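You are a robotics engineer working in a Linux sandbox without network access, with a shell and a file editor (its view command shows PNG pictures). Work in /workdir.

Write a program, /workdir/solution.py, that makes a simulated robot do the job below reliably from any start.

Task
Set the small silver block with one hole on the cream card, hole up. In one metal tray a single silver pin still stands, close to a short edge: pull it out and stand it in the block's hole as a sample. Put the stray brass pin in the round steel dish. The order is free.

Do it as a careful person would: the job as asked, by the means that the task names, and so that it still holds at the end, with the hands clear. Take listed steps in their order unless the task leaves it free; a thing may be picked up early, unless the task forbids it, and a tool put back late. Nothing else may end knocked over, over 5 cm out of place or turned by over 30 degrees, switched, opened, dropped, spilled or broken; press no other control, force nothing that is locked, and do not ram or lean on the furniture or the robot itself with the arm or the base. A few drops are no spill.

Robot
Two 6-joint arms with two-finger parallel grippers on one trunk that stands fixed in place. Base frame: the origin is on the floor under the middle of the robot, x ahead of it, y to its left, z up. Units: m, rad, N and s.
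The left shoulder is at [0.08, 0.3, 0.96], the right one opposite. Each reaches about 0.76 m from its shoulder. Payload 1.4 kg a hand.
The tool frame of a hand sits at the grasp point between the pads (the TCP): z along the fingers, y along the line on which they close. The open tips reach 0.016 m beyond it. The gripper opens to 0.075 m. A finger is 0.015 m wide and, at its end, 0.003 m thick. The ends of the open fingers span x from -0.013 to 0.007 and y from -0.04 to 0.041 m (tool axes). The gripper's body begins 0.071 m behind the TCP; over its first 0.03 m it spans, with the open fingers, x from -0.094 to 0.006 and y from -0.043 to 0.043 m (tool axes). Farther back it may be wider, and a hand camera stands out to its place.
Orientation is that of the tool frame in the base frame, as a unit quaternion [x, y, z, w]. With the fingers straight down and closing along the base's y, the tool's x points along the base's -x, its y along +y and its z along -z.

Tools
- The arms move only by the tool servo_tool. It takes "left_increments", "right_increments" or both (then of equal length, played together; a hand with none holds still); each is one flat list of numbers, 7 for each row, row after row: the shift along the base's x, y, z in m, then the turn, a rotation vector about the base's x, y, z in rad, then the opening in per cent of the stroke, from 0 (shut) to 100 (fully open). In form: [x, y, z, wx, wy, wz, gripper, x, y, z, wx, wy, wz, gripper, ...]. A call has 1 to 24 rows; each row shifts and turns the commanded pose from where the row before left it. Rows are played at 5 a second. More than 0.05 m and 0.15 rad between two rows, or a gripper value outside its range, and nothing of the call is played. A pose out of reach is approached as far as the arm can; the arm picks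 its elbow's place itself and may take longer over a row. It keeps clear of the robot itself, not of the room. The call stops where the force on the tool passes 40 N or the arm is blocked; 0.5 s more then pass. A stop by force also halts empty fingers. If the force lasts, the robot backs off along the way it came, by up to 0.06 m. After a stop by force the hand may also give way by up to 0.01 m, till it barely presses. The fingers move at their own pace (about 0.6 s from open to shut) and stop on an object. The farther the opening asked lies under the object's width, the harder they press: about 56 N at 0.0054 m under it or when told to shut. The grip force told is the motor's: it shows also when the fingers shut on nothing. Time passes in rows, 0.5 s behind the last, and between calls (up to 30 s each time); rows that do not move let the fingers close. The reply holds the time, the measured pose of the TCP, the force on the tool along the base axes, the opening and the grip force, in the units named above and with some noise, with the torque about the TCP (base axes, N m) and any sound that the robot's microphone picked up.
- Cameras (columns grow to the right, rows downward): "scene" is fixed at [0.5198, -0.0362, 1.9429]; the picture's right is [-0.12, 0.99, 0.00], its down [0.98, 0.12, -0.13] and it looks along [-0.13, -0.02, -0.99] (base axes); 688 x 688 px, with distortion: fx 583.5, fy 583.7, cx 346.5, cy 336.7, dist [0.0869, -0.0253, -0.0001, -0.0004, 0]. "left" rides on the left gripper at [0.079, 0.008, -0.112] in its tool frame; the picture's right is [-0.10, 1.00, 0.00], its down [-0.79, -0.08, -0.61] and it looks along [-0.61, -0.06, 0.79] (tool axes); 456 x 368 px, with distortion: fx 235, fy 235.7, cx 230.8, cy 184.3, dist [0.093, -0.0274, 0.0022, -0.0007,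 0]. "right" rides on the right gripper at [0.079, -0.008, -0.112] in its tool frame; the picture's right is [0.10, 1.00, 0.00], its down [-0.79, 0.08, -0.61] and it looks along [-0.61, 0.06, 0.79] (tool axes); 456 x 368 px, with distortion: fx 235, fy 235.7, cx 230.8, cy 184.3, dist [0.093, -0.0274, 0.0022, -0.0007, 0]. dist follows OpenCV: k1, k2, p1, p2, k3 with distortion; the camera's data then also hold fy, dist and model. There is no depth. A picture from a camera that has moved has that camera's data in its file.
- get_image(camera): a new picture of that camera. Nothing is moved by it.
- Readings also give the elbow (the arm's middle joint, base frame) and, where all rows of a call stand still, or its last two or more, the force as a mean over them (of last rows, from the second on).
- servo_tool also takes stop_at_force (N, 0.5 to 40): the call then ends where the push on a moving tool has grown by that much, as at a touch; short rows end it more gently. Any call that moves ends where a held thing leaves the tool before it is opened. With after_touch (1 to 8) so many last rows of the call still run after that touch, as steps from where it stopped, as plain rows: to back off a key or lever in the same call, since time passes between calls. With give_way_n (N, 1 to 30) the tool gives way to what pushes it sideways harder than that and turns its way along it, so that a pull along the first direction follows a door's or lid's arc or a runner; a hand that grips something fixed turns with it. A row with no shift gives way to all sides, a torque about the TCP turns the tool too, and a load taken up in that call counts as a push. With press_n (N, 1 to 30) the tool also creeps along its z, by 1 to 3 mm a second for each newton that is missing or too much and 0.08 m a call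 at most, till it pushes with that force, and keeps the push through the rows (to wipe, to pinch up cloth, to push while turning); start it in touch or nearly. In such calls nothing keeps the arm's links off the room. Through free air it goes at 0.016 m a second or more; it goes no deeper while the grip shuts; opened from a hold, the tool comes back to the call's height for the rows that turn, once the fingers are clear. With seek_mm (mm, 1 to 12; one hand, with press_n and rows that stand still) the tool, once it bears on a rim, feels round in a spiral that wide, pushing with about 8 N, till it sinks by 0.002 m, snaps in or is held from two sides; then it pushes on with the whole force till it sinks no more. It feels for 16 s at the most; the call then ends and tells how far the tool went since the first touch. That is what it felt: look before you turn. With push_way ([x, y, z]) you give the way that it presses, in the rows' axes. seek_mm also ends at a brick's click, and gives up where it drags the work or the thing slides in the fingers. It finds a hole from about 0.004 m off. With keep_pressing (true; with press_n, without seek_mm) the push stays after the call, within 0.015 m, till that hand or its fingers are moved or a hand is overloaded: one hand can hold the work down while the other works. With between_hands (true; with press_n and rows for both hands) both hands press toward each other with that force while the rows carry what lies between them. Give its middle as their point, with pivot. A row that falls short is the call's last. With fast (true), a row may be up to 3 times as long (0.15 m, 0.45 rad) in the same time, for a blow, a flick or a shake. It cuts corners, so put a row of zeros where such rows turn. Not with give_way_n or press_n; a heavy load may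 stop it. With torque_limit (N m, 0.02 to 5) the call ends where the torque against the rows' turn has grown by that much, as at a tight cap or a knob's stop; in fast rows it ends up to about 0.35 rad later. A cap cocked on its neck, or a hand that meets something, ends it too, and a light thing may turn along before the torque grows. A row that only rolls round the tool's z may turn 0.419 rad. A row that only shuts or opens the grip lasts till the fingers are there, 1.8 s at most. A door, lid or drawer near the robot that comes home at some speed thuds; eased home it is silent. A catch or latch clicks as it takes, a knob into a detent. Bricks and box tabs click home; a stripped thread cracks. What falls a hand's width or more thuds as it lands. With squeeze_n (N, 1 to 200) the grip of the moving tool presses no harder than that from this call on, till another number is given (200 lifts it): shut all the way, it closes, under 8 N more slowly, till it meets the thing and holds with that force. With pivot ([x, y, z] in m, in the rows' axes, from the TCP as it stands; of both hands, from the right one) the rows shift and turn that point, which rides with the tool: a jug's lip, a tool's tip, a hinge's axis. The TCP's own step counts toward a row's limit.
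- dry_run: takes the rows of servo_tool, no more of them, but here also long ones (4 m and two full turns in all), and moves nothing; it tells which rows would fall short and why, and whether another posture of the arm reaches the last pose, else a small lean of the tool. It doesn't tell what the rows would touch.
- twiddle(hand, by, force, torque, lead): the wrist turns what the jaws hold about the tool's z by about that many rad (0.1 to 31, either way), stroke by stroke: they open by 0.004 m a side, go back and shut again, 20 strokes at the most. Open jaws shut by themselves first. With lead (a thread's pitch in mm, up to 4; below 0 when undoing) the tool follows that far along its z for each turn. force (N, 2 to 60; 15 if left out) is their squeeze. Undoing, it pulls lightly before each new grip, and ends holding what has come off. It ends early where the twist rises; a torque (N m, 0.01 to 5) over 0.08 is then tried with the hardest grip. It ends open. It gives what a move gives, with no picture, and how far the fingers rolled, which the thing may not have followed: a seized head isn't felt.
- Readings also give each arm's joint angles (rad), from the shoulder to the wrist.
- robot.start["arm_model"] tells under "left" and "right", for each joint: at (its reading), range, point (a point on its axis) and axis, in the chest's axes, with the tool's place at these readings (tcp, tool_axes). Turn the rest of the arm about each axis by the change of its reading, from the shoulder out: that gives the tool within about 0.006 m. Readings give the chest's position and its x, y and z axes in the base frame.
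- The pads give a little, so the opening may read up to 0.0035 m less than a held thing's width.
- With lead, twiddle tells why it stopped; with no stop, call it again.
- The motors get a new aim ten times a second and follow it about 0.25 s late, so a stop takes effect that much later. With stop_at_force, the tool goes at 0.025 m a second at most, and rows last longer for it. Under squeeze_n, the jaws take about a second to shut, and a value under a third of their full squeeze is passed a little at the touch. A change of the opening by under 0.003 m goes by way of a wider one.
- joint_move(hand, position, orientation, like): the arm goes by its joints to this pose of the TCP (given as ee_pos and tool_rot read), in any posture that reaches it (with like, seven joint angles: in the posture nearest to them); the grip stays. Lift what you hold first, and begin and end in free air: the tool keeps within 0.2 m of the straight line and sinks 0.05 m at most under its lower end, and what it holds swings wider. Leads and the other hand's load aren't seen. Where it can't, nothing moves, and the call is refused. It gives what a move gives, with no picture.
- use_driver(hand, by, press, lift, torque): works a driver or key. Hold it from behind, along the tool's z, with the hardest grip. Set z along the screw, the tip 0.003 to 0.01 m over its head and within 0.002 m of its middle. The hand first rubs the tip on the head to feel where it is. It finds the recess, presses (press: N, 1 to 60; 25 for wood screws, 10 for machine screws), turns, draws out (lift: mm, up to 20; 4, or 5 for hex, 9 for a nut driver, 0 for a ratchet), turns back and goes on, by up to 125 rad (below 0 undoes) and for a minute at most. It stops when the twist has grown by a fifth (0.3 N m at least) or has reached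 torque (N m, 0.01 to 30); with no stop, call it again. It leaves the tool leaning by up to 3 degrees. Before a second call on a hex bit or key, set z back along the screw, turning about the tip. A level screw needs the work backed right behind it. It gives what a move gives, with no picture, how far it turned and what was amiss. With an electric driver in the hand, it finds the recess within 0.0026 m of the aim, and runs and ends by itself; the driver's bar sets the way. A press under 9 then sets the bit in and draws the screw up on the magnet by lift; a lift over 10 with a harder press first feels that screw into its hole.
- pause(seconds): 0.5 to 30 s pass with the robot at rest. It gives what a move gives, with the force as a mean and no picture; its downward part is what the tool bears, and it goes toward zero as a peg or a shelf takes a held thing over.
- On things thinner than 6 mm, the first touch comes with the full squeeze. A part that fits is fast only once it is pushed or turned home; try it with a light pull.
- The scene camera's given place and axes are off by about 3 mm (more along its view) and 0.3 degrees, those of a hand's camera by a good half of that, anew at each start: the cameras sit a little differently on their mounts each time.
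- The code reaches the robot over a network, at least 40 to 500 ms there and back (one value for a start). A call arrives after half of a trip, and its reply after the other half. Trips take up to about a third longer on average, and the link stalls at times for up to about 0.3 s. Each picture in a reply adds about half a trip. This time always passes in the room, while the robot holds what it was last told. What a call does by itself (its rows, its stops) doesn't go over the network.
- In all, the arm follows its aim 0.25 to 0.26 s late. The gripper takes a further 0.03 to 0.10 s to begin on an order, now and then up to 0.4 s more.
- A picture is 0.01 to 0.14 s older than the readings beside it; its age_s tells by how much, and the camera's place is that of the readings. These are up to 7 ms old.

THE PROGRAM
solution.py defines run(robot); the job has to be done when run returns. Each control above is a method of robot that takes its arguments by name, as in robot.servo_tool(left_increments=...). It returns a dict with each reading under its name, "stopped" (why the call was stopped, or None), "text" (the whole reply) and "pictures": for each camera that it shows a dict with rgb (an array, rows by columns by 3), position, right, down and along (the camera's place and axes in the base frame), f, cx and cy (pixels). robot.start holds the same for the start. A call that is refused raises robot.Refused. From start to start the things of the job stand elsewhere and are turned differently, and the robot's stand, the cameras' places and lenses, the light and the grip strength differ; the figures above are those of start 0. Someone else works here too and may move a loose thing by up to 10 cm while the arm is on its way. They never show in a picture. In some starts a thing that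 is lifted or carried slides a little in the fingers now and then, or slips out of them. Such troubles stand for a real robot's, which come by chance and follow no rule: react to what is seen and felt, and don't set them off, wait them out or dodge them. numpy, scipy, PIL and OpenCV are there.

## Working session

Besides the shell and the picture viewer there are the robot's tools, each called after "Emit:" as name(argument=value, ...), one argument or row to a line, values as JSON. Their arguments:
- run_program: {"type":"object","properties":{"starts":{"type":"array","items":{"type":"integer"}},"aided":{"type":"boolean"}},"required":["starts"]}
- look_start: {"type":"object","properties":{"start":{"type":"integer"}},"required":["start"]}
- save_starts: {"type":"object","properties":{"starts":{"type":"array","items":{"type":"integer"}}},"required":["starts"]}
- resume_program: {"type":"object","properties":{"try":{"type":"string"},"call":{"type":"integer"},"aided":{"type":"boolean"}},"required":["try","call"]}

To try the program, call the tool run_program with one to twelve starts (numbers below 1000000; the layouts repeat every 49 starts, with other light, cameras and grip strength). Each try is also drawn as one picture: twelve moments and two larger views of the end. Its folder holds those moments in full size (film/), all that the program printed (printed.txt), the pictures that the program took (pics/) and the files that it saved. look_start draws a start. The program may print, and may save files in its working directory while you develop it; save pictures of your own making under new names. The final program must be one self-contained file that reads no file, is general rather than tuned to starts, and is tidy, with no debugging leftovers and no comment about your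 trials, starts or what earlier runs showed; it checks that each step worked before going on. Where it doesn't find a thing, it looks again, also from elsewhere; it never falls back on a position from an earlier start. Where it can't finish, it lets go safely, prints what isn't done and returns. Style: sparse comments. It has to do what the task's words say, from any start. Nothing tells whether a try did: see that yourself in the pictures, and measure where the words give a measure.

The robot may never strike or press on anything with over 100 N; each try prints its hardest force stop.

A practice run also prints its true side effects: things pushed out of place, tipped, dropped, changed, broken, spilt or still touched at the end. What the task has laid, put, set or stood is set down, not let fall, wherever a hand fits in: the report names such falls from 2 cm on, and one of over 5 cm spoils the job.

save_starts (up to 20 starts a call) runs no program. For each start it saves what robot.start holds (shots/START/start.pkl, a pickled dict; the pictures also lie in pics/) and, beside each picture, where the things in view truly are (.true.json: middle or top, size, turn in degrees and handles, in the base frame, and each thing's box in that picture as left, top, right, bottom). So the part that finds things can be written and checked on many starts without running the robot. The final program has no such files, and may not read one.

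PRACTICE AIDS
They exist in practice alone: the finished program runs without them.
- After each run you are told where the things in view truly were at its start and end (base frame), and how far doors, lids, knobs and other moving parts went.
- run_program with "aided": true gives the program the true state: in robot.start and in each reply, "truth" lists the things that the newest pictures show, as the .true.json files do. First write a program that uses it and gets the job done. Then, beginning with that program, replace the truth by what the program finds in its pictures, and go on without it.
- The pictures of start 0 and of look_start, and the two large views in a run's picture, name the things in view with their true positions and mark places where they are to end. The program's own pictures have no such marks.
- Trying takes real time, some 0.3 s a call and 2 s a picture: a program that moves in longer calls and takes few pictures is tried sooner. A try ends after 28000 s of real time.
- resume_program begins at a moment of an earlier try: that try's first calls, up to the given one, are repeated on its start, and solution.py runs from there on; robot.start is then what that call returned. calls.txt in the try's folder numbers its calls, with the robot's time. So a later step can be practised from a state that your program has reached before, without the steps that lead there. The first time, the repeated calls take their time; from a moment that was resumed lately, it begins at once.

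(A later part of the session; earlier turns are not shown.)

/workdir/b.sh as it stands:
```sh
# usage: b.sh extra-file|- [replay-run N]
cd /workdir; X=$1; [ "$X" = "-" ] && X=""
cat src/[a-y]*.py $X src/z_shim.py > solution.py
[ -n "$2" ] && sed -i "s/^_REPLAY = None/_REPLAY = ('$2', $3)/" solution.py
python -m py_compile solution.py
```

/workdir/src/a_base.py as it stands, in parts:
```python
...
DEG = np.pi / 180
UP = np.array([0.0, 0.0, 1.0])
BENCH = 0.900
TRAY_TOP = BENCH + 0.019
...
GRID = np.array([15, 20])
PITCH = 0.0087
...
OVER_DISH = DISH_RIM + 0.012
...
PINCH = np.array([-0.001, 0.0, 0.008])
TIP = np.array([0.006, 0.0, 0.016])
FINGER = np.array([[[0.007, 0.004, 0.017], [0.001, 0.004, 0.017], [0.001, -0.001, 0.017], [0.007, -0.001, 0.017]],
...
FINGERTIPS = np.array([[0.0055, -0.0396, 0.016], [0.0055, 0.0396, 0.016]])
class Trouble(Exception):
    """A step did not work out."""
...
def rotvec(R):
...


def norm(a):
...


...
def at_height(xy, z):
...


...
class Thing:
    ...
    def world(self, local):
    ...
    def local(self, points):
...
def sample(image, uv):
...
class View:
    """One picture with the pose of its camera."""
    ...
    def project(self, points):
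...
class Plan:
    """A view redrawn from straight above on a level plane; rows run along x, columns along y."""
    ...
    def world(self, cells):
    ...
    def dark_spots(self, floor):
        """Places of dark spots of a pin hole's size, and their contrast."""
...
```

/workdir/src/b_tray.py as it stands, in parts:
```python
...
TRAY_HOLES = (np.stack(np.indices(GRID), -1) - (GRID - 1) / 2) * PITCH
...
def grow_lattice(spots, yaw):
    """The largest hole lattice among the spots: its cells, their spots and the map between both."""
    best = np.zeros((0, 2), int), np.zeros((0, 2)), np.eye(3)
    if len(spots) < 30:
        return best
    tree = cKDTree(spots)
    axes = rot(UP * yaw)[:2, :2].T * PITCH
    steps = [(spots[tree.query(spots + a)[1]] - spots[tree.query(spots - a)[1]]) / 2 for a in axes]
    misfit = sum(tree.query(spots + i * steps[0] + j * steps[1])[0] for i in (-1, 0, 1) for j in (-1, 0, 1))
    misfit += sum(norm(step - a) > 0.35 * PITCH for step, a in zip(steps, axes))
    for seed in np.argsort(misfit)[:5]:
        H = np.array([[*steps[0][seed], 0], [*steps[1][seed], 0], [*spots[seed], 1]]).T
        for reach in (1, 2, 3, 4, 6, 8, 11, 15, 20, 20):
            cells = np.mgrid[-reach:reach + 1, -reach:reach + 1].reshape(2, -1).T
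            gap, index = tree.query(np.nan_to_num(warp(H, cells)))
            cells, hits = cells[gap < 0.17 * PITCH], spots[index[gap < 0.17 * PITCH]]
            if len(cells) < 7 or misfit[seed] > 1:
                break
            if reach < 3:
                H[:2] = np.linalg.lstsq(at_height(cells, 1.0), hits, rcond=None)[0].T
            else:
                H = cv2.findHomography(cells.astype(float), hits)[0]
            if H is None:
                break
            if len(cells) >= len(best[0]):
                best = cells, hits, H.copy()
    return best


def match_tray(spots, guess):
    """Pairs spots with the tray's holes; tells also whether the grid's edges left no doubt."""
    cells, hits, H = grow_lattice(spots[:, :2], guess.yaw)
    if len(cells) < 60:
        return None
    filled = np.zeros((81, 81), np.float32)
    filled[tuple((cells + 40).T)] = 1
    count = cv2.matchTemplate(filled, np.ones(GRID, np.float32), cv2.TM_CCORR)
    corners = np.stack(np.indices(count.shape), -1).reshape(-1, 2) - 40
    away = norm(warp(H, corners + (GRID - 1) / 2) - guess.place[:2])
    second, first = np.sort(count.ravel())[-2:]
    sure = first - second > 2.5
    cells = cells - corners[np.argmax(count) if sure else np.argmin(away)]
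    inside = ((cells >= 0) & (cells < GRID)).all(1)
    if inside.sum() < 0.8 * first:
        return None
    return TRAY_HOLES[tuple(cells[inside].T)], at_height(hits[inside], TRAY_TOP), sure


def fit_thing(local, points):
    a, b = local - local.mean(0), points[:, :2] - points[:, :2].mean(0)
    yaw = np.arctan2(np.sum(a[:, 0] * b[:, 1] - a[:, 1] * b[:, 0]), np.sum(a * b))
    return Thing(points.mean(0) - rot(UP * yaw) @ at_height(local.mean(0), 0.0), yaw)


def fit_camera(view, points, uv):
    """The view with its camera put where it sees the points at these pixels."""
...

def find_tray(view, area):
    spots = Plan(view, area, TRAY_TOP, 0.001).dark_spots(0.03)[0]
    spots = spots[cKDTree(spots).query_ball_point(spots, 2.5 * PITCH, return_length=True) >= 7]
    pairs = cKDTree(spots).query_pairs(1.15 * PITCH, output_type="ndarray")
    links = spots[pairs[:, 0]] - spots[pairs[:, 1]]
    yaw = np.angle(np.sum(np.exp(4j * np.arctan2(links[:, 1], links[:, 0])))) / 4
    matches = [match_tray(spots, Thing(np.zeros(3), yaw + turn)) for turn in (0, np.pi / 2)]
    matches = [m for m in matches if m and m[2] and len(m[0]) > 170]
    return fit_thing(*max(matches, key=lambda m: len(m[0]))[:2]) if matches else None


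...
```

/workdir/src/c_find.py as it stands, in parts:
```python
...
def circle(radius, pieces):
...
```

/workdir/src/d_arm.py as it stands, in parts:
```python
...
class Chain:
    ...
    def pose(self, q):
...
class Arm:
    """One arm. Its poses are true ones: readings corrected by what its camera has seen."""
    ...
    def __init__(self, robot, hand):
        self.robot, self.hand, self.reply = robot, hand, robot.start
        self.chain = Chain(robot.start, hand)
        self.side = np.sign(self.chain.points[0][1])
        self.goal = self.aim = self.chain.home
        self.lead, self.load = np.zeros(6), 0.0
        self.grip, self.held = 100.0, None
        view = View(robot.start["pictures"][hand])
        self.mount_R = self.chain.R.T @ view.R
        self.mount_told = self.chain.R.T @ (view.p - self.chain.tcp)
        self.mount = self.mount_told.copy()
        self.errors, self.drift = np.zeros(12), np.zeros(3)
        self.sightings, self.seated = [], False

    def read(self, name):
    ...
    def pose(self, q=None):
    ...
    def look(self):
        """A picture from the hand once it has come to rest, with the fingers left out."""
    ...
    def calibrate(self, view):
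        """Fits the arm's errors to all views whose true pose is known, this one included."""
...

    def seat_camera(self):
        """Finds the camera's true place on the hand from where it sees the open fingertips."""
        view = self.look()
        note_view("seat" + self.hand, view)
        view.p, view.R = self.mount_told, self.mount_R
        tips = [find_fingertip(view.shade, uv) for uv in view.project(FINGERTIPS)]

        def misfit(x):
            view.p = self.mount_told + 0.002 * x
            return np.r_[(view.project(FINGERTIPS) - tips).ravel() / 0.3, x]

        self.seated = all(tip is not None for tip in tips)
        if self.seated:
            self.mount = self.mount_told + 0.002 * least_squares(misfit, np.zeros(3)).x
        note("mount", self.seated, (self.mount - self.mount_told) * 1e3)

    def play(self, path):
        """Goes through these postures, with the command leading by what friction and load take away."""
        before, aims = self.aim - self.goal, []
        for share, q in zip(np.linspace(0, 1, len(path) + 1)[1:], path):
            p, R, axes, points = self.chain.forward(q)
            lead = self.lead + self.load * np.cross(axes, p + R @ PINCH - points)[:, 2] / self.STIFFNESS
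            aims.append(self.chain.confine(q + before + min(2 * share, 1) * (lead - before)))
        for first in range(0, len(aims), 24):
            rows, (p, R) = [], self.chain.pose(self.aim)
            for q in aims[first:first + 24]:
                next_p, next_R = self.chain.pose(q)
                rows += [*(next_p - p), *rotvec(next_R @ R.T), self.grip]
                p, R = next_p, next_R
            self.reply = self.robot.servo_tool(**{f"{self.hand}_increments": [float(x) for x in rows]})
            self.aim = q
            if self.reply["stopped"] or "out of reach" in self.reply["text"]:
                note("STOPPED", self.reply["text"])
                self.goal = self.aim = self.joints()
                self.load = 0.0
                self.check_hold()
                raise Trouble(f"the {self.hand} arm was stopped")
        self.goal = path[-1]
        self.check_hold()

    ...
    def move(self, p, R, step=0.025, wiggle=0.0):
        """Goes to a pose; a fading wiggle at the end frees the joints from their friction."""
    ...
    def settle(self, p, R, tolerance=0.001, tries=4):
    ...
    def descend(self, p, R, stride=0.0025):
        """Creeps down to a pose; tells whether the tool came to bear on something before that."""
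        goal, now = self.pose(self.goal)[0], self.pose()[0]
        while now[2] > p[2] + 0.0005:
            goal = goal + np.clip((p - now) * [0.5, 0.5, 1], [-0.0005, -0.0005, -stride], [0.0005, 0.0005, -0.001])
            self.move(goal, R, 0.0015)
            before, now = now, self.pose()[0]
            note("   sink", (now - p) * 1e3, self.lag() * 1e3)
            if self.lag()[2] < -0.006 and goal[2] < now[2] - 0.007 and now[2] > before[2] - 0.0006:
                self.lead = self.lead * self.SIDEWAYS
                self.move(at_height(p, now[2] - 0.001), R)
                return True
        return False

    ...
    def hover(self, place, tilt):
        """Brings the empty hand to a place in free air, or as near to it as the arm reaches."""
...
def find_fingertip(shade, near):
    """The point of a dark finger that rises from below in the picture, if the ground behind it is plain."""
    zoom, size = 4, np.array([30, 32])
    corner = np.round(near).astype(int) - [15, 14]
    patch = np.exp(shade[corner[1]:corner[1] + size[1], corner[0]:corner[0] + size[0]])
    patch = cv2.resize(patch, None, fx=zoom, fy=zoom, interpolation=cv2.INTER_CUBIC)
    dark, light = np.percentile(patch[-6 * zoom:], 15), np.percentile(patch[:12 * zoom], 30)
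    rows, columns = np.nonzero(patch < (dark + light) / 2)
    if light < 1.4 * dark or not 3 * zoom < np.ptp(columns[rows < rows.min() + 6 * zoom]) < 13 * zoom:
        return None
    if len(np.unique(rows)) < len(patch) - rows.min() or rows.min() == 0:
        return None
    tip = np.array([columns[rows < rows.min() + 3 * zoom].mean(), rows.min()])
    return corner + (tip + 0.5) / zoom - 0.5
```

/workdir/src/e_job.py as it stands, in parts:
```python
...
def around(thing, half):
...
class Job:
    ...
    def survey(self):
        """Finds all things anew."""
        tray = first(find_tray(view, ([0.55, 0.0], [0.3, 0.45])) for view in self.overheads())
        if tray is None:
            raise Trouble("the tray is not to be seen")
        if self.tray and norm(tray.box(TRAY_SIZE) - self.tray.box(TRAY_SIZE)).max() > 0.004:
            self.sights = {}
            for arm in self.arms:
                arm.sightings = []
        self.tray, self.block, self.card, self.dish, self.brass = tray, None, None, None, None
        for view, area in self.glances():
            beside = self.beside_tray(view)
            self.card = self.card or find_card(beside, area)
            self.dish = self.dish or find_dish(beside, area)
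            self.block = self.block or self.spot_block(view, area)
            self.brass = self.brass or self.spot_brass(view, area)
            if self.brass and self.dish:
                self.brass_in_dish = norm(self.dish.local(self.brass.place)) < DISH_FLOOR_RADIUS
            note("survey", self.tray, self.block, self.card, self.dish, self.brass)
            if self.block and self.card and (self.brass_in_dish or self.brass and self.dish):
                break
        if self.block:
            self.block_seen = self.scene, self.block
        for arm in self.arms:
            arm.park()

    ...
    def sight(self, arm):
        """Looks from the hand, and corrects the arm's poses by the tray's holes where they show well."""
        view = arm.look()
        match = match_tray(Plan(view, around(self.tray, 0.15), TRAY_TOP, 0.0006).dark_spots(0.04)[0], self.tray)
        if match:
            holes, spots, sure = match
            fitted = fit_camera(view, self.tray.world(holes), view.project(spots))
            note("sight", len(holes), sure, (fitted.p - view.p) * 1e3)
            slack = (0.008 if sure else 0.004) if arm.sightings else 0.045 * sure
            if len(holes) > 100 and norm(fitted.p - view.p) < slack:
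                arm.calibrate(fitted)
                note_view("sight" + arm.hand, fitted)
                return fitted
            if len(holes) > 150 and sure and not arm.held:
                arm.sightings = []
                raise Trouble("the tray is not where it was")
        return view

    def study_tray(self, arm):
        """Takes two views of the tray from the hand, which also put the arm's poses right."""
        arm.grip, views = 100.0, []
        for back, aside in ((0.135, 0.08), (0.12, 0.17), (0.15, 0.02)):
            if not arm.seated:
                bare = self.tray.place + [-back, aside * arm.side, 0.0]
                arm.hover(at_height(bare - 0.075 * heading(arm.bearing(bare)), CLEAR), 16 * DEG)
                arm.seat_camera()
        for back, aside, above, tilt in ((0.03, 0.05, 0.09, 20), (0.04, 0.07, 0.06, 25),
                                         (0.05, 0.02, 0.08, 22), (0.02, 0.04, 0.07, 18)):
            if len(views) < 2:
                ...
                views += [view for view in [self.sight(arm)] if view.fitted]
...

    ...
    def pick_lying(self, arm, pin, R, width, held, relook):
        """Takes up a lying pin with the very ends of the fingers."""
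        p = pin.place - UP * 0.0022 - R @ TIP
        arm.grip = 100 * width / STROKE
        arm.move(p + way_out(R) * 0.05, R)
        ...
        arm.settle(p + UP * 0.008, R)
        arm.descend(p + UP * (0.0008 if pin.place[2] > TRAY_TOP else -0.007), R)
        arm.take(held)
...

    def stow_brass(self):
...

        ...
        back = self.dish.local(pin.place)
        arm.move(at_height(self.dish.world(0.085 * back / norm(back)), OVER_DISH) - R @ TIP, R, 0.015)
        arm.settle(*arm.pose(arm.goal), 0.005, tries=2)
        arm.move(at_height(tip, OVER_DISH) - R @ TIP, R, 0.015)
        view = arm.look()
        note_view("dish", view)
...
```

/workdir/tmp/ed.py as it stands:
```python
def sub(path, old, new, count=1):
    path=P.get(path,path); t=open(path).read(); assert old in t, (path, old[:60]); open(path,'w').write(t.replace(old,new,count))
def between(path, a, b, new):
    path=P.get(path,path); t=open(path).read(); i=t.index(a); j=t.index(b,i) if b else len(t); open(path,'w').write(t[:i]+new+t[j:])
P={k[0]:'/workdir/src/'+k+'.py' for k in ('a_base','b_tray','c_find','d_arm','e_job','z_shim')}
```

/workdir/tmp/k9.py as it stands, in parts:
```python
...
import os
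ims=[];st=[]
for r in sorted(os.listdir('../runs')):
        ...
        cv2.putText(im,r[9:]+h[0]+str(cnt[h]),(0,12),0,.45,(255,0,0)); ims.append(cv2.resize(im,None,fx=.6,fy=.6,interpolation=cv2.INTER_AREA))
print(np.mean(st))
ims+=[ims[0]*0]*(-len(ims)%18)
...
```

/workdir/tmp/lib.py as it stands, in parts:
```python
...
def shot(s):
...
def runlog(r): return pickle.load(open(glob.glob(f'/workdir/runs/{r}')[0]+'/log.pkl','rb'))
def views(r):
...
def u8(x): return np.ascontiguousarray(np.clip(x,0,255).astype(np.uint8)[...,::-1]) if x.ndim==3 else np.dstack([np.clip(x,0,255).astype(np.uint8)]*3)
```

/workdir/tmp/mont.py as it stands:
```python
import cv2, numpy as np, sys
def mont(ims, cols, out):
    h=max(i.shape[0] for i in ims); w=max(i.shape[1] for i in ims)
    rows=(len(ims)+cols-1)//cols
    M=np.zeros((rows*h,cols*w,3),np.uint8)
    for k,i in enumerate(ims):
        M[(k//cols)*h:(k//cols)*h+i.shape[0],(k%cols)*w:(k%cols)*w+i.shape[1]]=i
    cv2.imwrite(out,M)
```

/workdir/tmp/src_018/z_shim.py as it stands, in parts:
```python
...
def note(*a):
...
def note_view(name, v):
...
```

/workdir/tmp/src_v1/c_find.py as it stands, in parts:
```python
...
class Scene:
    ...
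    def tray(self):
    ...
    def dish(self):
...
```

View /workdir/tmp/m.png

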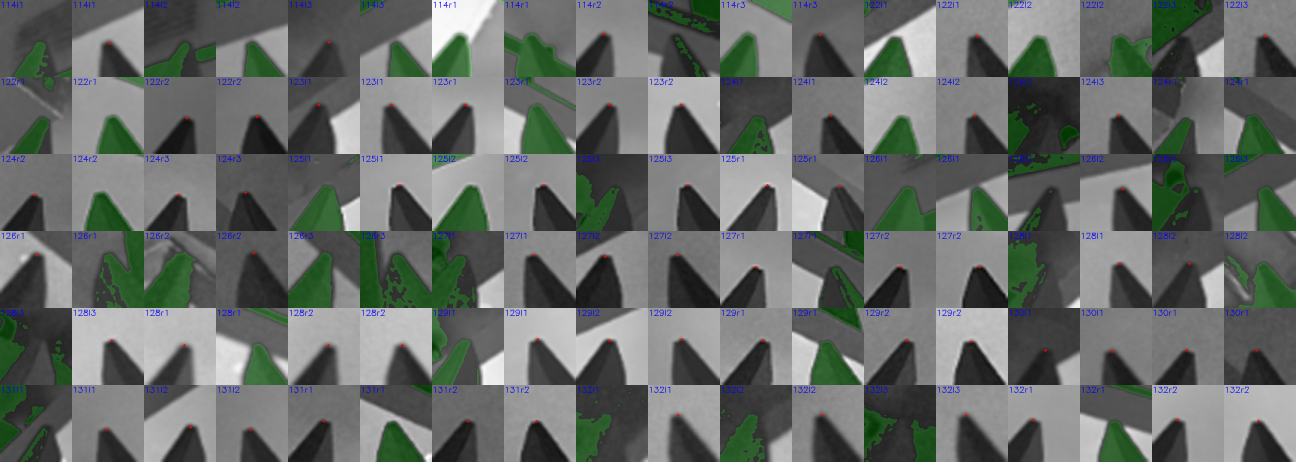

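```bash
cd /workdir/tmp && cat > k10.py <<'E'
from lib import *
ims=[]
for r in ['020_start114','020_start124','020_start132']:
  S,V=views(r)
  vs=[v for k,v in V.items() if k.startswith('seatleft@')][:2]+[v for k,v in V.items() if k.startswith('seatright@')][:2]
  ims.append(np.hstack([cv2.resize(u8(v.rgb)[::-1,::-1].copy(),None,fx=.7,fy=.7,interpolation=cv2.INTER_AREA) for v in vs]))
cv2.imwrite('m.png',np.vstack(ims))
# bench front edge relative to the tray
o=[]
for s in range(0,49,4):
    S,T=shot(s); v=View(S['pictures']['scene']); t=find_tray(v,([0.55, 0.0], [0.3, 0.45]))
    if t is None: continue
    xs=np.arange(-0.3,0.3,0.002); pts=at_height(t.place[:2]+np.stack(np.meshgrid(xs,np.linspace(-.12,.12,30),indexing='ij'),-1),BENCH)
    prof=np.median(sample(v.shade,v.project(pts)),1); g=np.gradient(prof)
    o.append((round(xs[np.argmax(g*(xs<-0.09))],3),round(xs[np.argmax(abs(g)*(xs>0.09))],3)))
print(np.array(o).T)
E
python k10.py
```

```text
[[-0.17 -0.21 -0.17 -0.17 -0.12 -0.17 -0.17 -0.11 -0.17 -0.17 -0.13 -0.17 -0.17]
 [ 0.28  0.17  0.28  0.28  0.24  0.27  0.28  0.26  0.28  0.28  0.24  0.28  0.28]]
```

View /workdir/tmp/m.png

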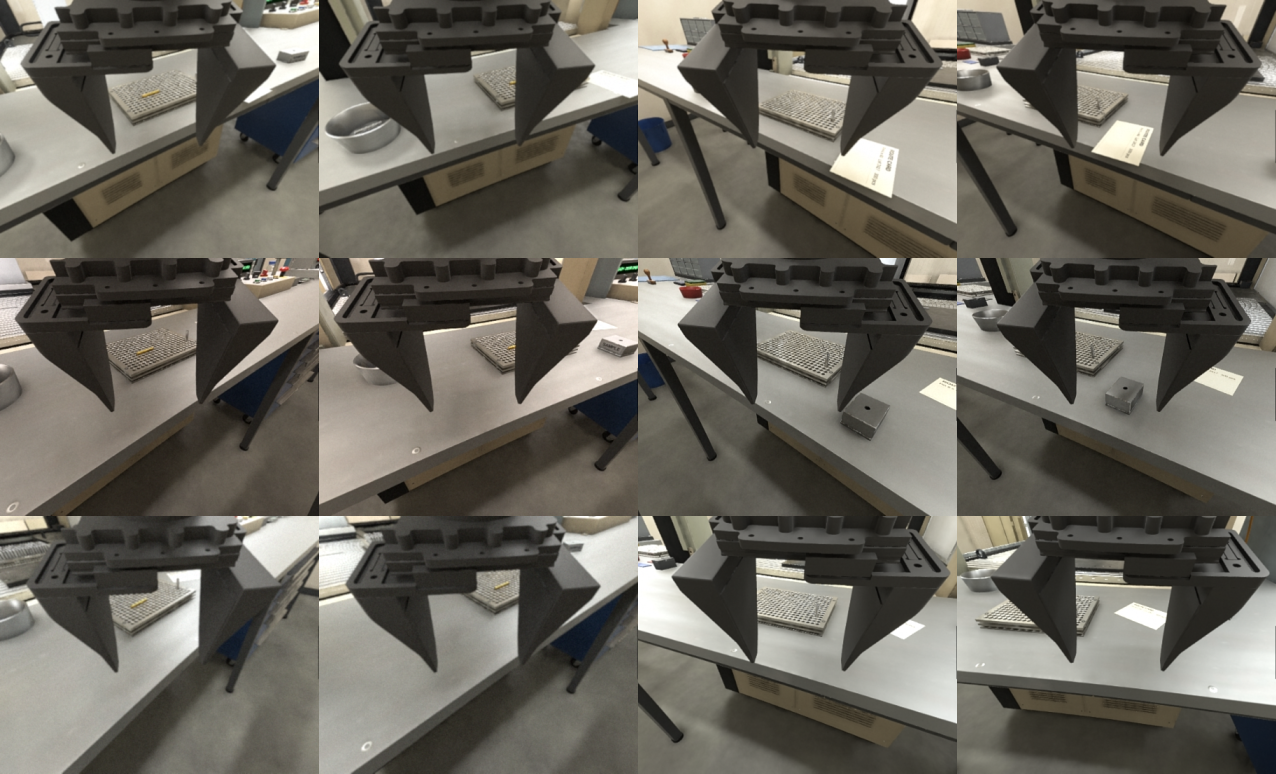

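```bash
cd /workdir && cat > tmp/e35.py <<'E'
from ed import *
sub('d','''        self.sightings, self.seated = [], False
''','''        self.sightings, self.tips = [], {}
''')
between('d','    def seat_camera(self):','    def play(','''    def seat_camera(self):
        """Finds the camera's true place on the hand from where it sees the open fingertips."""
        view = self.look()
        note_view("seat" + self.hand, view)
        view.p, view.R = self.mount_told, self.mount_R
        for finger, near in enumerate(view.project(FINGERTIPS)):
            tip = find_fingertip(view.shade, near)
            if tip is not None:
                self.tips[finger] = tip

        def misfit(x):
            view.p = self.mount_told + 0.002 * x
            return np.r_[(view.project(FINGERTIPS) - [self.tips[0], self.tips[1]]).ravel() / 0.3, x]

        if len(self.tips) == 2:
            self.mount = self.mount_told + 0.002 * least_squares(misfit, np.zeros(3)).x
        note("mount", len(self.tips) == 2, (self.mount - self.mount_told) * 1e3)

''')
between('d','    rows, columns = np.nonzero(patch < (dark + light) / 2)','    tip = np.array([columns','''    labels, _ = ndimage.label(patch < (dark + light) / 2)
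    if light < 1.7 * dark or not labels[-1].any():
        return None
    rows, columns = np.nonzero(labels == np.argmax(np.bincount(labels[-1])[1:]) + 1)
    note("width", np.ptp(columns[rows < rows.min() + 5 * zoom]) / zoom, light / dark) if 'VERBOSE' in globals() else 0
    if rows.min() == 0 or not 7 * zoom < np.ptp(columns[rows < rows.min() + 5 * zoom]) < 12 * zoom:
        return None
''')
between('e','''        for back, aside in ((0.135, 0.08)''','''                arm.hover(at_height(bare''','''        for aside in (0.2, 0.27, 0.34, 0.23):
            if len(arm.tips) < 2:
                bare = self.tray.place + [-0.03, aside * arm.side, 0.0]
''')
E
cd tmp && python e35.py && cd .. && sh b.sh - && cd tmp && sed -i 's/^ims=\[\];st=\[\]/ims=[];st=[];W=[]\nimport lib; lib.note=lambda *a:W.append(a[1:])/; s/^print(np.mean(st))/print(np.mean(st),np.sort(np.array(W)[:,0]))/' k9.py && python k9.py 020; cd ..; sh tmp/n.sh 020_start122 'lying|survey|mount' 0 100 | cut -c1-100;  sh tmp/n.sh 020_start132 'lying|survey|mount' 0 56 | cut -c1-100
```

```text
0.6851851851851852 [ 6.    6.75  7.    7.    7.25  7.25  7.25  7.5   7.5   7.5   7.75  7.75  8.    8.    8.    8.    8.    8.    8.    8.    8.    8.    8.    8.25  8.25  8.25  8.25  8.25  8.25  8.25  8.25  8.25  8.25
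  8.25  8.25  8.25  8.5   8.5   8.5   8.5   8.5   8.5   8.5   8.5   8.5   8.5   8.5   8.5   8.5   8.5   8.75  8.75  8.75  8.75  8.75  8.75  8.75  8.75  8.75  8.75  8.75  8.75  8.75  8.75  8.75  8.75
  8.75  8.75  9.    9.    9.    9.    9.    9.25  9.25  9.25  9.5   9.5  12.5  16.5  18.25]
[13] sight 294 True [14.6 8.5 -4.2]
[15] sight 285 True [0.7 0.7 -0.2]
[15] grip True 0.473 56
[17] sight 265 True [2.4 5.4 0.7]
[17] confirm pin [1.5 -1.12 0]
[18] settle [0.5 -0.9 -3.7]
[19] settle [-0.2 -0.8 -2.7]
[20] sight 109 False [7.6 -0.2 -1.1]
[21] settle [-0.1 -0.2 -2.6]
[22] sink [-0.3 -0.2 7.1] [0.5 -0.4 -4.7]
[23] sink [0.3 0.8 2.4] [0 -1.2 -2.5]
[24] sink [0.5 1 0.4] [-0.3 -1.9 -2.9]
[25] width 0
[25] TROUBLE the left hand has missed its grip
[35] sight 283 True [-5.4 -4.1 0.7]
[37] sight 282 True [0.1 -0.1 -0.1]
[37] grip True 1.104 58
[39] sight 250 True [1.6 4 -0]
[39] confirm pin [0.409 0.492 0]
[40] settle [1.1 -1.2 -1.9]
[41] sight 82 False [9.1 2.1 -1.6]
[42] settle [0.9 -1.7 -1.2]
[43] settle [-0.7 0.3 -3.3]
[44] settle [0.2 -0 3.2]
[45] settle [-0.1 0.4 4.2]
[46] sink [0.3 -0.1 3] [-0.3 -0.4 3.6]
[47] sink [0.8 -0.8 1.5] [-1 0.3 2.6]
[48] sink [1.4 -1.1 1.3] [-1.9 1 1.3]
[49] sink [1.7 -1 1.2] [-2.7 1.3 0.1]
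[50] sink [1.3 -0.9 1.3] [-2.8 1.7 -1.2]
[51] sink [1.7 -0.9 1] [-3.7 2.2 -2.2]
[52] sink [1 -0.5 1.2] [-3.5 2.2 -3.4]
[53] sink [0.6 -0.1 1.1] [-3.6 2.1 -4.5]
[54] sink [0.9 -0.1 1] [-4.1 2.1 -5.5]
[55] sink [0.5 -0 1] [-4.1 2.1 -6.5]
[57] width 0
[57] TROUBLE the left hand has missed its grip
[66] sight 280 True [-0.2 -1.7 0.3]
[68] moving 2.5
[69] sight 288 True [-0.9 -2.2 -0.3]
[69] grip True 0.155 58
[71] sight 246 True [1.6 4 -0.1]
[71] confirm pin [0.546 -0.293 0]
[72] settle [0.4 -0.3 -5.8]
[73] settle [0 0.1 -3.6]
[74] settle [0.6 -0.1 1]
[75] sight 74 False [7.5 -4.5 0.6]
[76] settle [0.3 -0.2 -0.3]
[77] sink [-0.2 0.3 6.7] [0.1 -0.9 -7.7]
[78] sink [0.6 -0.2 6.8] [-0.6 -0.6 -10.3]
[79] sink [-0.4 -0 1.5] [0.1 -0.6 -7.5]
[80] sink [-0 -0.4 0.6] [-0.1 -0.2 -8.1]
[81] sink [0.1 -0.3 0.5] [-0.2 -0.1 -9]
[82] width 38.8
[84] leaning 0.135
[86] settle [-0.5 -0.1 1.1]
[88] confirm dish [-1.08 25.2 0]
[88] TROUBLE the dish is not where it was
[93] sink [1.5 -0.9 15.5] [-1.6 0.4 -4.8]
[94] sink [2.1 -0.9 15.6] [-2.8 0.9 -7.4]
[95] sink [2.7 -0.8 15.2] [-3.8 1.2 -9.4]
[96] sink [2.9 -1 15.1] [-4.6 1.9 -11.8]
[97] sink [3.3 -0.7 14.8] [-5.5 2.1 -14.1]
[10] moving 1.111
[21] TROUBLE the tray is not where it was
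[35] sight 202 True [-5 -11.4 -3.5]
[37] sight 287 True [0.6 18.9 -1.7]
[37] TROUBLE the tray is not where it was
[49] sight 283 True [-0.9 17.3 -0.3]
[51] sight 252 True [1.1 1.7 -0.3]
[51] grip True 1.6 52
[53] sight 214 False [1.1 1.7 -0.7]
[53] confirm pin [1.6 -0.54 0]
[54] settle [1.4 -2.1 -2.4]
[55] sight 105 False [8.6 -1.5 -0.1]
[56] settle [1.1 -1.7 3.7]
```

```bash
cd /workdir && sh tmp/n.sh 020_start122 '' 0 140 | grep -E "survey|TROUBLE|width" | sed 's/survey.*(\(([^(]*([^(]*([^(]*([^(]*([^(]*\)$/\1/' | cut -c1-120; cd tmp; python k2.py 020_start122 21-25 45-57 80-101 | cut -c1-100; cd ..; python tmp/show.py 020_start132 15 38 4 0.7
```

```text
[5] ([0.597, 0.188, 0.935]), (0)) (([0.639, -0.024, 0.922]), (-1.6))
[25] width 0
[25] TROUBLE the left hand has missed its grip
[31] ([0.597, 0.188, 0.935]), (0)) (([0.639, -0.024, 0.922]), (-1.6))
[57] width 0
[57] TROUBLE the left hand has missed its grip
[63] ([0.597, 0.188, 0.935]), (0)) (([0.639, -0.024, 0.922]), (-1.6))
[82] width 38.8
[88] TROUBLE the dish is not where it was
[104] ([0.595, 0.208, 0.935]), (0)) (([0.639, -0.024, 0.922]), (1.6))
[124] width 38.8
21 11 tip [638.7 -24.5 930.4] goal-pose [-0.1 -0.2 -2.6] lag [ 0.1 -0.7 -4.8] jl [ 0.6  7.4  2.3 -4.
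22 2 tip [638.3 -24.9 927.7] goal-pose [ 0.2  0.1 -2.4] lag [ 0.4 -0.4 -4.7] jl [ 0.1  6.3  4.9 -8. 
23 2 tip [638.8 -23.9 923. ] goal-pose [-0.2 -0.7 -0.2] lag [ 0.  -1.2 -2.5] jl [ 1.6  3.5  3.6 -7.4
24 2 tip [639.  -23.6 921. ] goal-pose [-0.6 -1.4 -0.6] lag [-0.3 -1.9 -2.9] jl [ 3.   4.3  3.3 -7.5
25 2 tip [640.  -25.2 920.9] goal-pose [-1.5  0.1 -0.4] lag [-1.2 -0.3 -2.6] jl [ 1.   6.9 -9.3 13.1
45 9 tip [639.9 -25.1 923.6] goal-pose [-0.1  0.4  4.2] lag [ 0.  -0.6  3.6] jl [  0.5   1.5 -16.1  
46 2 tip [640.1 -24.8 923.6] goal-pose [-0.3  0.3  1.7] lag [-0.3 -0.4  3.6] jl [ 0.4 -2.5 -8.3  8. 
47 2 tip [640.8 -25.6 922.1] goal-pose [-1.   1.1  0.7] lag [-1.   0.3  2.6] jl [-0.3 -3.1 -7.2 13.5
48 2 tip [641.3 -25.9 922. ] goal-pose [-2.   1.8 -0.6] lag [-1.9  1.   1.3] jl [-0.1 -8.2  6.   8.2
49 1 tip [641.7 -25.8 921.9] goal-pose [-2.8  2.1 -1.8] lag [-2.7  1.3  0.1] jl [  0.3 -10.1  12.1  
50 1 tip [641.4 -25.8 922.1] goal-pose [-2.9  2.5 -3.1] lag [-2.8  1.7 -1.2] jl [-0.4 -2.1 -3.1 23.5
51 1 tip [641.9 -25.8 921.8] goal-pose [-3.8  3.  -4.1] lag [-3.7  2.2 -2.2] jl [-0.1 -5.1  4.4 22.4
52 1 tip [641.1 -25.4 922. ] goal-pose [-3.6  3.  -5.4] lag [-3.5  2.2 -3.4] jl [ 0.1 -2.4  4.  21. 
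53 1 tip [640.8 -25.1 921.9] goal-pose [-3.7  2.9 -6.4] lag [-3.6  2.1 -4.5] jl [ 0.1 -0.6  3.7 21.5
54 1 tip [641.  -25.1 921.8] goal-pose [-4.3  3.  -7.4] lag [-4.1  2.1 -5.5] jl [ 0.7  0.7  2.8 25.1
55 1 tip [640.7 -25.  921.8] goal-pose [-4.3  2.9 -8.4] lag [-4.1  2.1 -6.5] jl [ 0.4  1.9  3.5 24.6
56 1 tip [639.8 -23.9 927.3] goal-pose [ 0.3 -1.  -6.5] lag [-0.1 -1.4 -6.6] jl [  0.6  25.4 -33.6  
57 2 tip [639.5 -24.2 927.7] goal-pose [ 0.5 -0.7 -7. ] lag [ 0.2 -1.1 -7.1] jl [  0.8  24.2 -27.5  
80 1 tip [639.9 -25.2 921.2] goal-pose [ 0.1  0.2 -2.4] lag [-0.1 -0.2 -8.1] jl [ 0.5 10.7  6.4 -7.5
81 1 tip [640.  -25.2 921.1] goal-pose [ 0.1  0.3 -3.3] lag [-0.2 -0.1 -9. ] jl [ 0.9 11.3  8.5 -9.4
82 2 tip [640.2 -25.8 921. ] goal-pose [-0.1  0.9 -3.2] lag [-0.4  0.5 -8.9] jl [  0.2   7.6  15.2 -
83 4 tip [639.6 -25.  933.3] goal-pose [0.3 0.2 0.5] lag [ 0.1 -0.3 -5.2] jl [ 0.9 10.2 -2.3 -0.7  2
84 4 tip [634.9 -23.7 931.3] goal-pose [-2.7 -1.  15.5] lag [-2.7 -1.6  9.8] jl [  6.1 -21.9  11.   
85 11 tip [617.1 103.1 948.4] goal-pose [-0.7  0.8 -0.8] lag [-0.1  0.1 -6.1] jl [ -3.1  28.2 -37.  
86 9 tip [616.7 103.9 946.4] goal-pose [-0.5 -0.1  1.1] lag [ 0.  -0.7 -4.2] jl [ 1.1 11.3 -7.4  4.4
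87 8 tip [598.7 185.6 935.9] goal-pose [-1.4  2.4 11.1] lag [-0.9  1.9  6.1] jl [ -3.9 -12.8   0.1  
89 1 tip [599.8 185.  944.5] goal-pose [-1.   0.6 -0.7] lag [-0.4  0.  -5.7] jl [ 0.1 14.3 -7.1  7.4
90 20 tip [638.  -24.3 947.3] goal-pose [ 2.  -1.5 -0.4] lag [ 2.1 -2.1 -6.1] jl [  3.   19.3  -9.4 
91 8 tip [639.9 -25.6 921.4] goal-pose [ 0.2 -0.1  3.6] lag [-0.  -0.6 -2.2] jl [ 2.7  6.1 -2.4 -2.3
92 12 tip [639.8 -25.7 921.3] goal-pose [ 0.3 -0.   3.7] lag [ 0.1 -0.5 -2.1] jl [ 2.5  6.2 -3.  -1.
93 2 tip [641.7 -26.7 921.5] goal-pose [-1.4  0.9  1. ] lag [-1.6  0.4 -4.8] jl [ 2.4  4.5  4.4  2.9
94 2 tip [642.5 -26.8 921.7] goal-pose [-2.5  1.4 -1.6] lag [-2.8  0.9 -7.4] jl [ 2.5  7.9  1.3 13.5
95 2 tip [643.  -26.6 921.3] goal-pose [-3.5  1.7 -3.7] lag [-3.8  1.2 -9.4] jl [ 3.1  4.8 13.1  8.3
96 2 tip [643.4 -26.9 921.3] goal-pose [-4.3  2.3 -6.1] lag [ -4.6   1.9 -11.8] jl [ 1.8  7.9  9.6 1
97 2 tip [643.8 -26.6 921.1] goal-pose [-5.1  2.5 -8.3] lag [ -5.5   2.1 -14.1] jl [ 1.9  6.2 19.3 1
98 1 tip [640.5 -22.7 923.4] goal-pose [-0.3 -2.9 -3.5] lag [-0.6 -3.3 -3.4] jl [  3.5  14.1 -17.4  
99 2 tip [639.9 -24.2 923.3] goal-pose [ 0.3 -1.5 -3.4] lag [-0.  -1.9 -3.3] jl [  1.3  12.9 -15.5  
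100 9 tip [616.4 -25.3 958.5] goal-pose [-1.2  0.9  8.8] lag [-1.5  0.6  8.8] jl [  2.5 -11.1  -9.8 
101 2 tip [613.  -25.7 958.9] goal-pose [-1.7  0.4  8.5] lag [-2.1  0.1  8.6] jl [  3.5 -16.    1.1 
```

View /workdir/tmp/m.png

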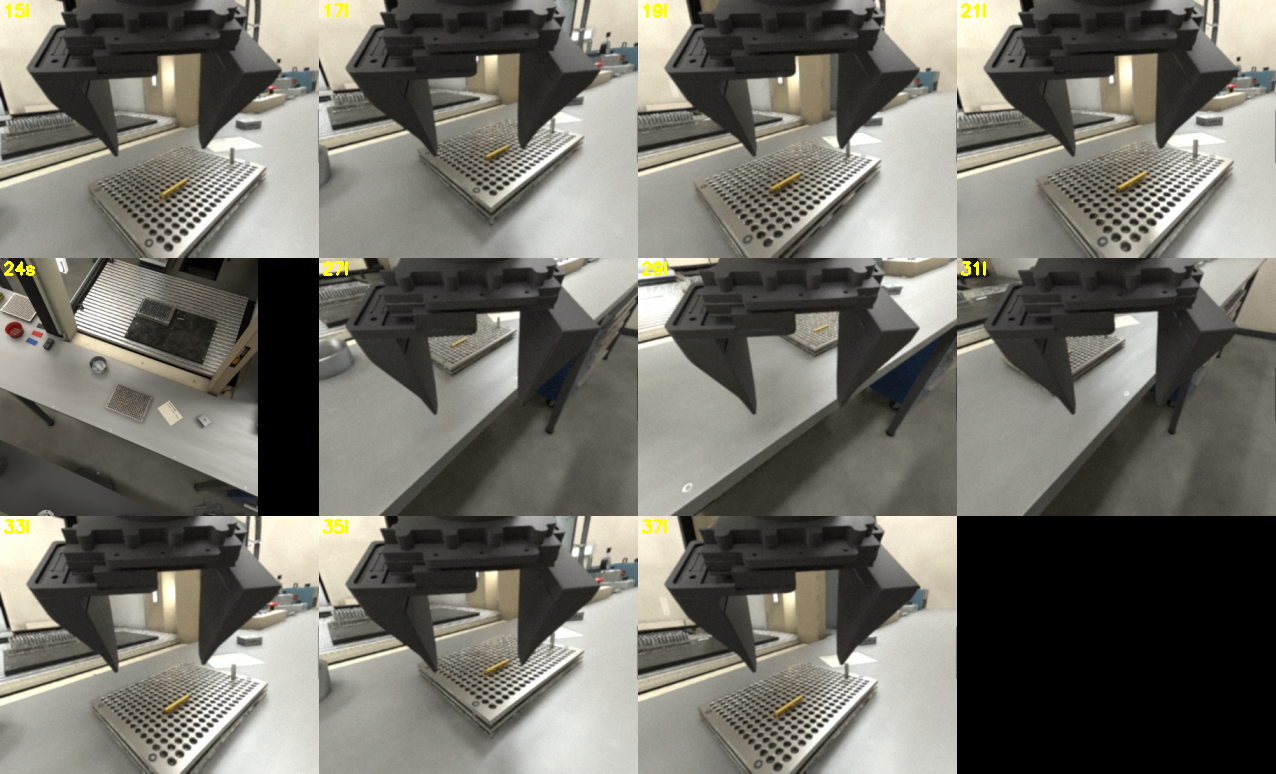

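```bash
cd /workdir/tmp && cat > k11.py <<'E'
from lib import *
import os
# data set: raw (uncalibrated) first tray views per arm
D=[]
for r in sorted(os.listdir('../runs')):
  if r[:3] not in ('015','017','019','020'): continue
  S,L=runlog(r); S,V=views(r); sc=[v for k,v in V.items() if k.startswith('scene@')][0]; tray=find_tray(sc,([0.55, 0.0], [0.3, 0.45]))
  class Rb: start=S
  for h in('left','right'):
    ns=[(v.n,v.p) for k,v in V.items() if k.startswith(f'sight{h}@')][:2]
    if r=='020_start132' and h=='left': ns=[(n,None) for n in (15,17,19,21,33,35,37)]
    for n,p in ns:
      a=Arm(Rb,h); a.reply=[x[2] for x in L[:n] if x[0]=='servo_tool'][-1]; Rb.get_image=lambda camera:L[n-1][2]
      v=a.look(); v.rgb=v.rgb.astype(np.uint8); D.append((r,h,n,v,tray,p))
import types
pickle.dump([(r,h,n,v.__dict__,(t.place,t.yaw),p) for r,h,n,v,t,p in D],open('lat.pkl','wb'))
E
python k11.py; cat > k12.py <<'E'
from lib import *
D=pickle.load(open('lat.pkl','rb')); ims=[]; bad=0; N=[]
for r,h,n,d,t,p in D:
    v=View.__new__(View); v.__dict__.update(d); tray=Thing(*t)
    plan=Plan(v,around(tray,0.15),TRAY_TOP,0.0006); spots=plan.dark_spots(0.04)[0]; m=match_tray(spots,tray)
    ok=False
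    if m:
        f=fit_camera(v,tray.world(m[0]),v.project(m[1])); ok=m[2] and (p is None or norm(f.p-p)<0.003); N.append(len(m[0]))
    if not ok or p is None:
        print(r,h,n,m and (len(m[0]),m[2],(f.p-v.p)*1e3,rotvec(f.R@v.R.T)/DEG)); bad+=not ok
        im=u8(np.exp(plan.shade)-12)
        for s in spots: cv2.circle(im,tuple(((s[:2]-plan.origin)/plan.step).astype(int)[::-1]),2,(0,0,255),-1)
        for s in (m[1] if m else []): cv2.circle(im,tuple(((s[:2]-plan.origin)/plan.step).astype(int)[::-1]),2,(0,255,0),-1)
        ims.append(cv2.resize(im,None,fx=.7,fy=.7,interpolation=cv2.INTER_AREA))
print(bad,len(D),np.percentile(N,[0,5,50])); mont(ims[:8],4,'m.png')
E
python k12.py
```

```text
020_start122 right 157 (266, np.True_, array([ 5.75,  3.82, -1.45]), array([ 0.55, -0.76,  0.46]))
020_start122 right 159 (292, np.True_, array([ 5.56,  6.32, -1.82]), array([ 0.81, -0.79,  0.7 ]))
020_start130 right 42 None
020_start130 right 44 None
020_start132 left 15 None
020_start132 left 17 None
020_start132 left 19 None
020_start132 left 21 None
020_start132 left 33 None
020_start132 left 35 (202, np.True_, array([ -5.01, -11.4 ,  -3.45]), array([3.1 , 3.81, 2.74]))
020_start132 left 37 None
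10 181 [202.  240.6 273. ]
```

View /workdir/tmp/m.png

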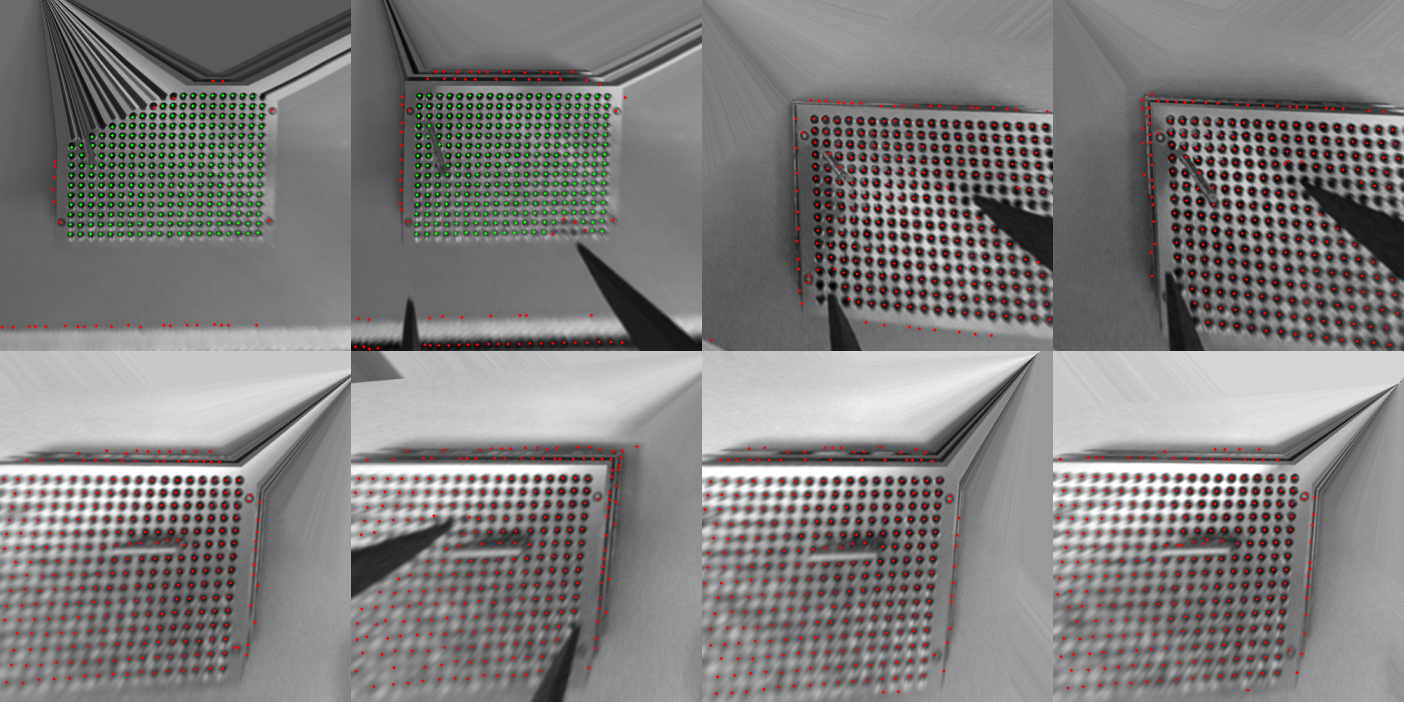

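```bash
cd /workdir && cat > tmp/e36.py <<'E'
from ed import *
sub('b','''    """The largest hole lattice among the spots: its cells, their spots and the map between both."""
    best = np.zeros((0, 2), int), np.zeros((0, 2)), np.eye(3)''','''    """The largest hole lattice among the spots: its cells and their spots."""
    best = np.zeros((0, 2), int), np.zeros((0, 2))''')
sub('b','best = cells, hits, H.copy()','best = cells, hits')
between('b','def match_tray(','def fit_thing','''def match_tray(spots, yaw):
    """Pairs spots with the tray's holes; tells also whether the grid's edges left no doubt."""
    cells, hits = grow_lattice(spots[:, :2], yaw)
    if len(cells) < 50:
        return None
    filled = np.zeros((81, 81), np.float32)
    filled[tuple((cells + 40).T)] = 1
    count = cv2.matchTemplate(filled, np.ones(GRID, np.float32), cv2.TM_CCORR)
    second, first = np.sort(count.ravel())[-2:]
    cells = cells + 40 - np.unravel_index(np.argmax(count), count.shape)
    inside = ((cells >= 0) & (cells < GRID)).all(1)
    return TRAY_HOLES[tuple(cells[inside].T)], at_height(hits[inside], TRAY_TOP), first - second > 2.5


''')
sub('b','''def find_tray(view, area):''','''def fit_to_tray(view, tray):
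    """The view with its camera fitted to the tray's holes, their number, and whether the tray's edges confirm it."""
    fitted, found = view, None
    for _ in range(2):
        match = match_tray(Plan(fitted, (tray.place, 0.15), TRAY_TOP, 0.0006).dark_spots(0.04)[0], tray.yaw)
        if match is None:
            break
        holes, spots, sure = match
        skip = np.round(np.mean(tray.local(spots) - holes, 0) / PITCH) * PITCH
        fitted = fit_camera(fitted, tray.world(holes + skip), fitted.project(spots))
        if not sure:
            skip = np.round((tray.local(fitted.p) - tray.local(view.p)) / PITCH) * PITCH
        fitted.p = fitted.p + tray.place - tray.world(skip)
        found = fitted, len(holes), sure
    return found


def find_tray(view, area):''')
sub('b','match_tray(spots, Thing(np.zeros(3), yaw + turn))','match_tray(spots, yaw + turn)')
between('e','        match = match_tray(Plan(view, around','                arm.sightings = []\n                raise Trouble("the tray is not where it was")\n        return view','''        found = fit_to_tray(view, self.tray)
        if found:
            fitted, holes, sure = found
            note("sight", holes, sure, (fitted.p - view.p) * 1e3)
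            slack = (0.008 if sure else 0.004) if arm.sightings else 0.045 * sure
            if holes > 90 and norm(fitted.p - view.p) < slack:
                arm.calibrate(fitted)
                note_view("sight" + arm.hand, fitted)
                return fitted
            if holes > 150 and sure and not arm.held:
''')
sub('d','''    note("width", np.ptp(columns[rows < rows.min() + 5 * zoom]) / zoom, light / dark) if 'VERBOSE' in globals() else 0
    if rows.min() == 0 or not 7 * zoom < np.ptp(columns[rows < rows.min() + 5 * zoom]) < 12 * zoom:''','''    if rows.min() == 0 or not 6.5 * zoom < np.ptp(columns[rows < rows.min() + 5 * zoom]) < 11 * zoom:''')
sub('d','''                self.move(at_height(p, now[2] - 0.001), R)''','''                self.move(at_height(p, now[2] - 0.002), R, 0.0015)''')
sub('a','''TIP = np.array''','''NIP = np.array([0.003, 0.0, 0.012])
TIP = np.array''')
sub('e','''        p = pin.place - UP * 0.0022 - R @ TIP
''','''        p = at_height(pin.place - R @ NIP, pin.place[2] - 0.0022 - R[2] @ TIP)
''')
sub('e','''        arm.descend(p + UP * (0.0008 if pin.place[2] > TRAY_TOP else -0.007), R)''','''        arm.descend(p + UP * (0.001 if pin.place[2] > TRAY_TOP else -0.007), R)''')
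sub('e','''        arm.move(at_height(self.dish.world(0.085 * back / norm(back)), OVER_DISH) - R @ TIP, R, 0.015)
        arm.settle(*arm.pose(arm.goal), 0.005, tries=2)
        arm.move(at_height(tip, OVER_DISH) - R @ TIP, R, 0.015)
''','''        for place in (self.dish.world(0.085 * back / norm(back)), tip):
            arm.move(at_height(place, OVER_DISH + 0.014) - R @ TIP, R, 0.015)
''')
E
cd tmp && python e36.py && cd .. && sh b.sh - && cd tmp && cat > k12.py <<'E'
from lib import *
D=pickle.load(open('lat.pkl','rb')); bad=0; N=[]; t0=time.time()
for r,h,n,d,t,p in D:
    v=View.__new__(View); v.__dict__.update(d); tray=Thing(*t)
    m=fit_to_tray(v,tray); ok=False
    if m: f=m[0]; ok=m[2] and (p is None or norm(f.p-p)<0.003); N.append(m[1])
    if not ok or p is None:
        print(r,h,n,m and (m[1],m[2],(f.p-v.p)*1e3,rotvec(f.R@v.R.T)/DEG)); bad+=not ok
print(bad,len(D),np.percentile(N,[0,5,50]),(time.time()-t0)/len(D))
E
python k12.py
```

```text
020_start122 right 157 (267, np.True_, array([ 5.72,  3.81, -1.43]), array([ 0.55, -0.76,  0.46]))
020_start122 right 159 (292, np.True_, array([ 5.54,  6.3 , -1.78]), array([ 0.81, -0.78,  0.7 ]))
020_start132 left 15 (285, np.True_, array([-5.92,  6.35, -6.43]), array([3.06, 3.97, 2.66]))
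020_start132 left 17 (211, np.True_, array([-5.43,  5.82, -3.78]), array([3.16, 3.8 , 2.85]))
020_start132 left 19 (276, np.True_, array([-3.33,  8.94, -6.75]), array([3.33, 3.81, 2.98]))
020_start132 left 21 (271, np.True_, array([-6.3 ,  7.06, -6.29]), array([2.99, 3.96, 2.77]))
020_start132 left 33 (281, np.True_, array([-5.8 ,  6.25, -5.43]), array([3.03, 3.91, 2.76]))
020_start132 left 35 (208, np.False_, array([ 3.43, -3.  , -3.53]), array([3.13, 3.77, 2.84]))
020_start132 left 37 (285, np.True_, array([-4.62,  8.27, -6.84]), array([3.43, 3.86, 3.05]))
3 181 [208. 241. 274.] 0.10101104309545696
```

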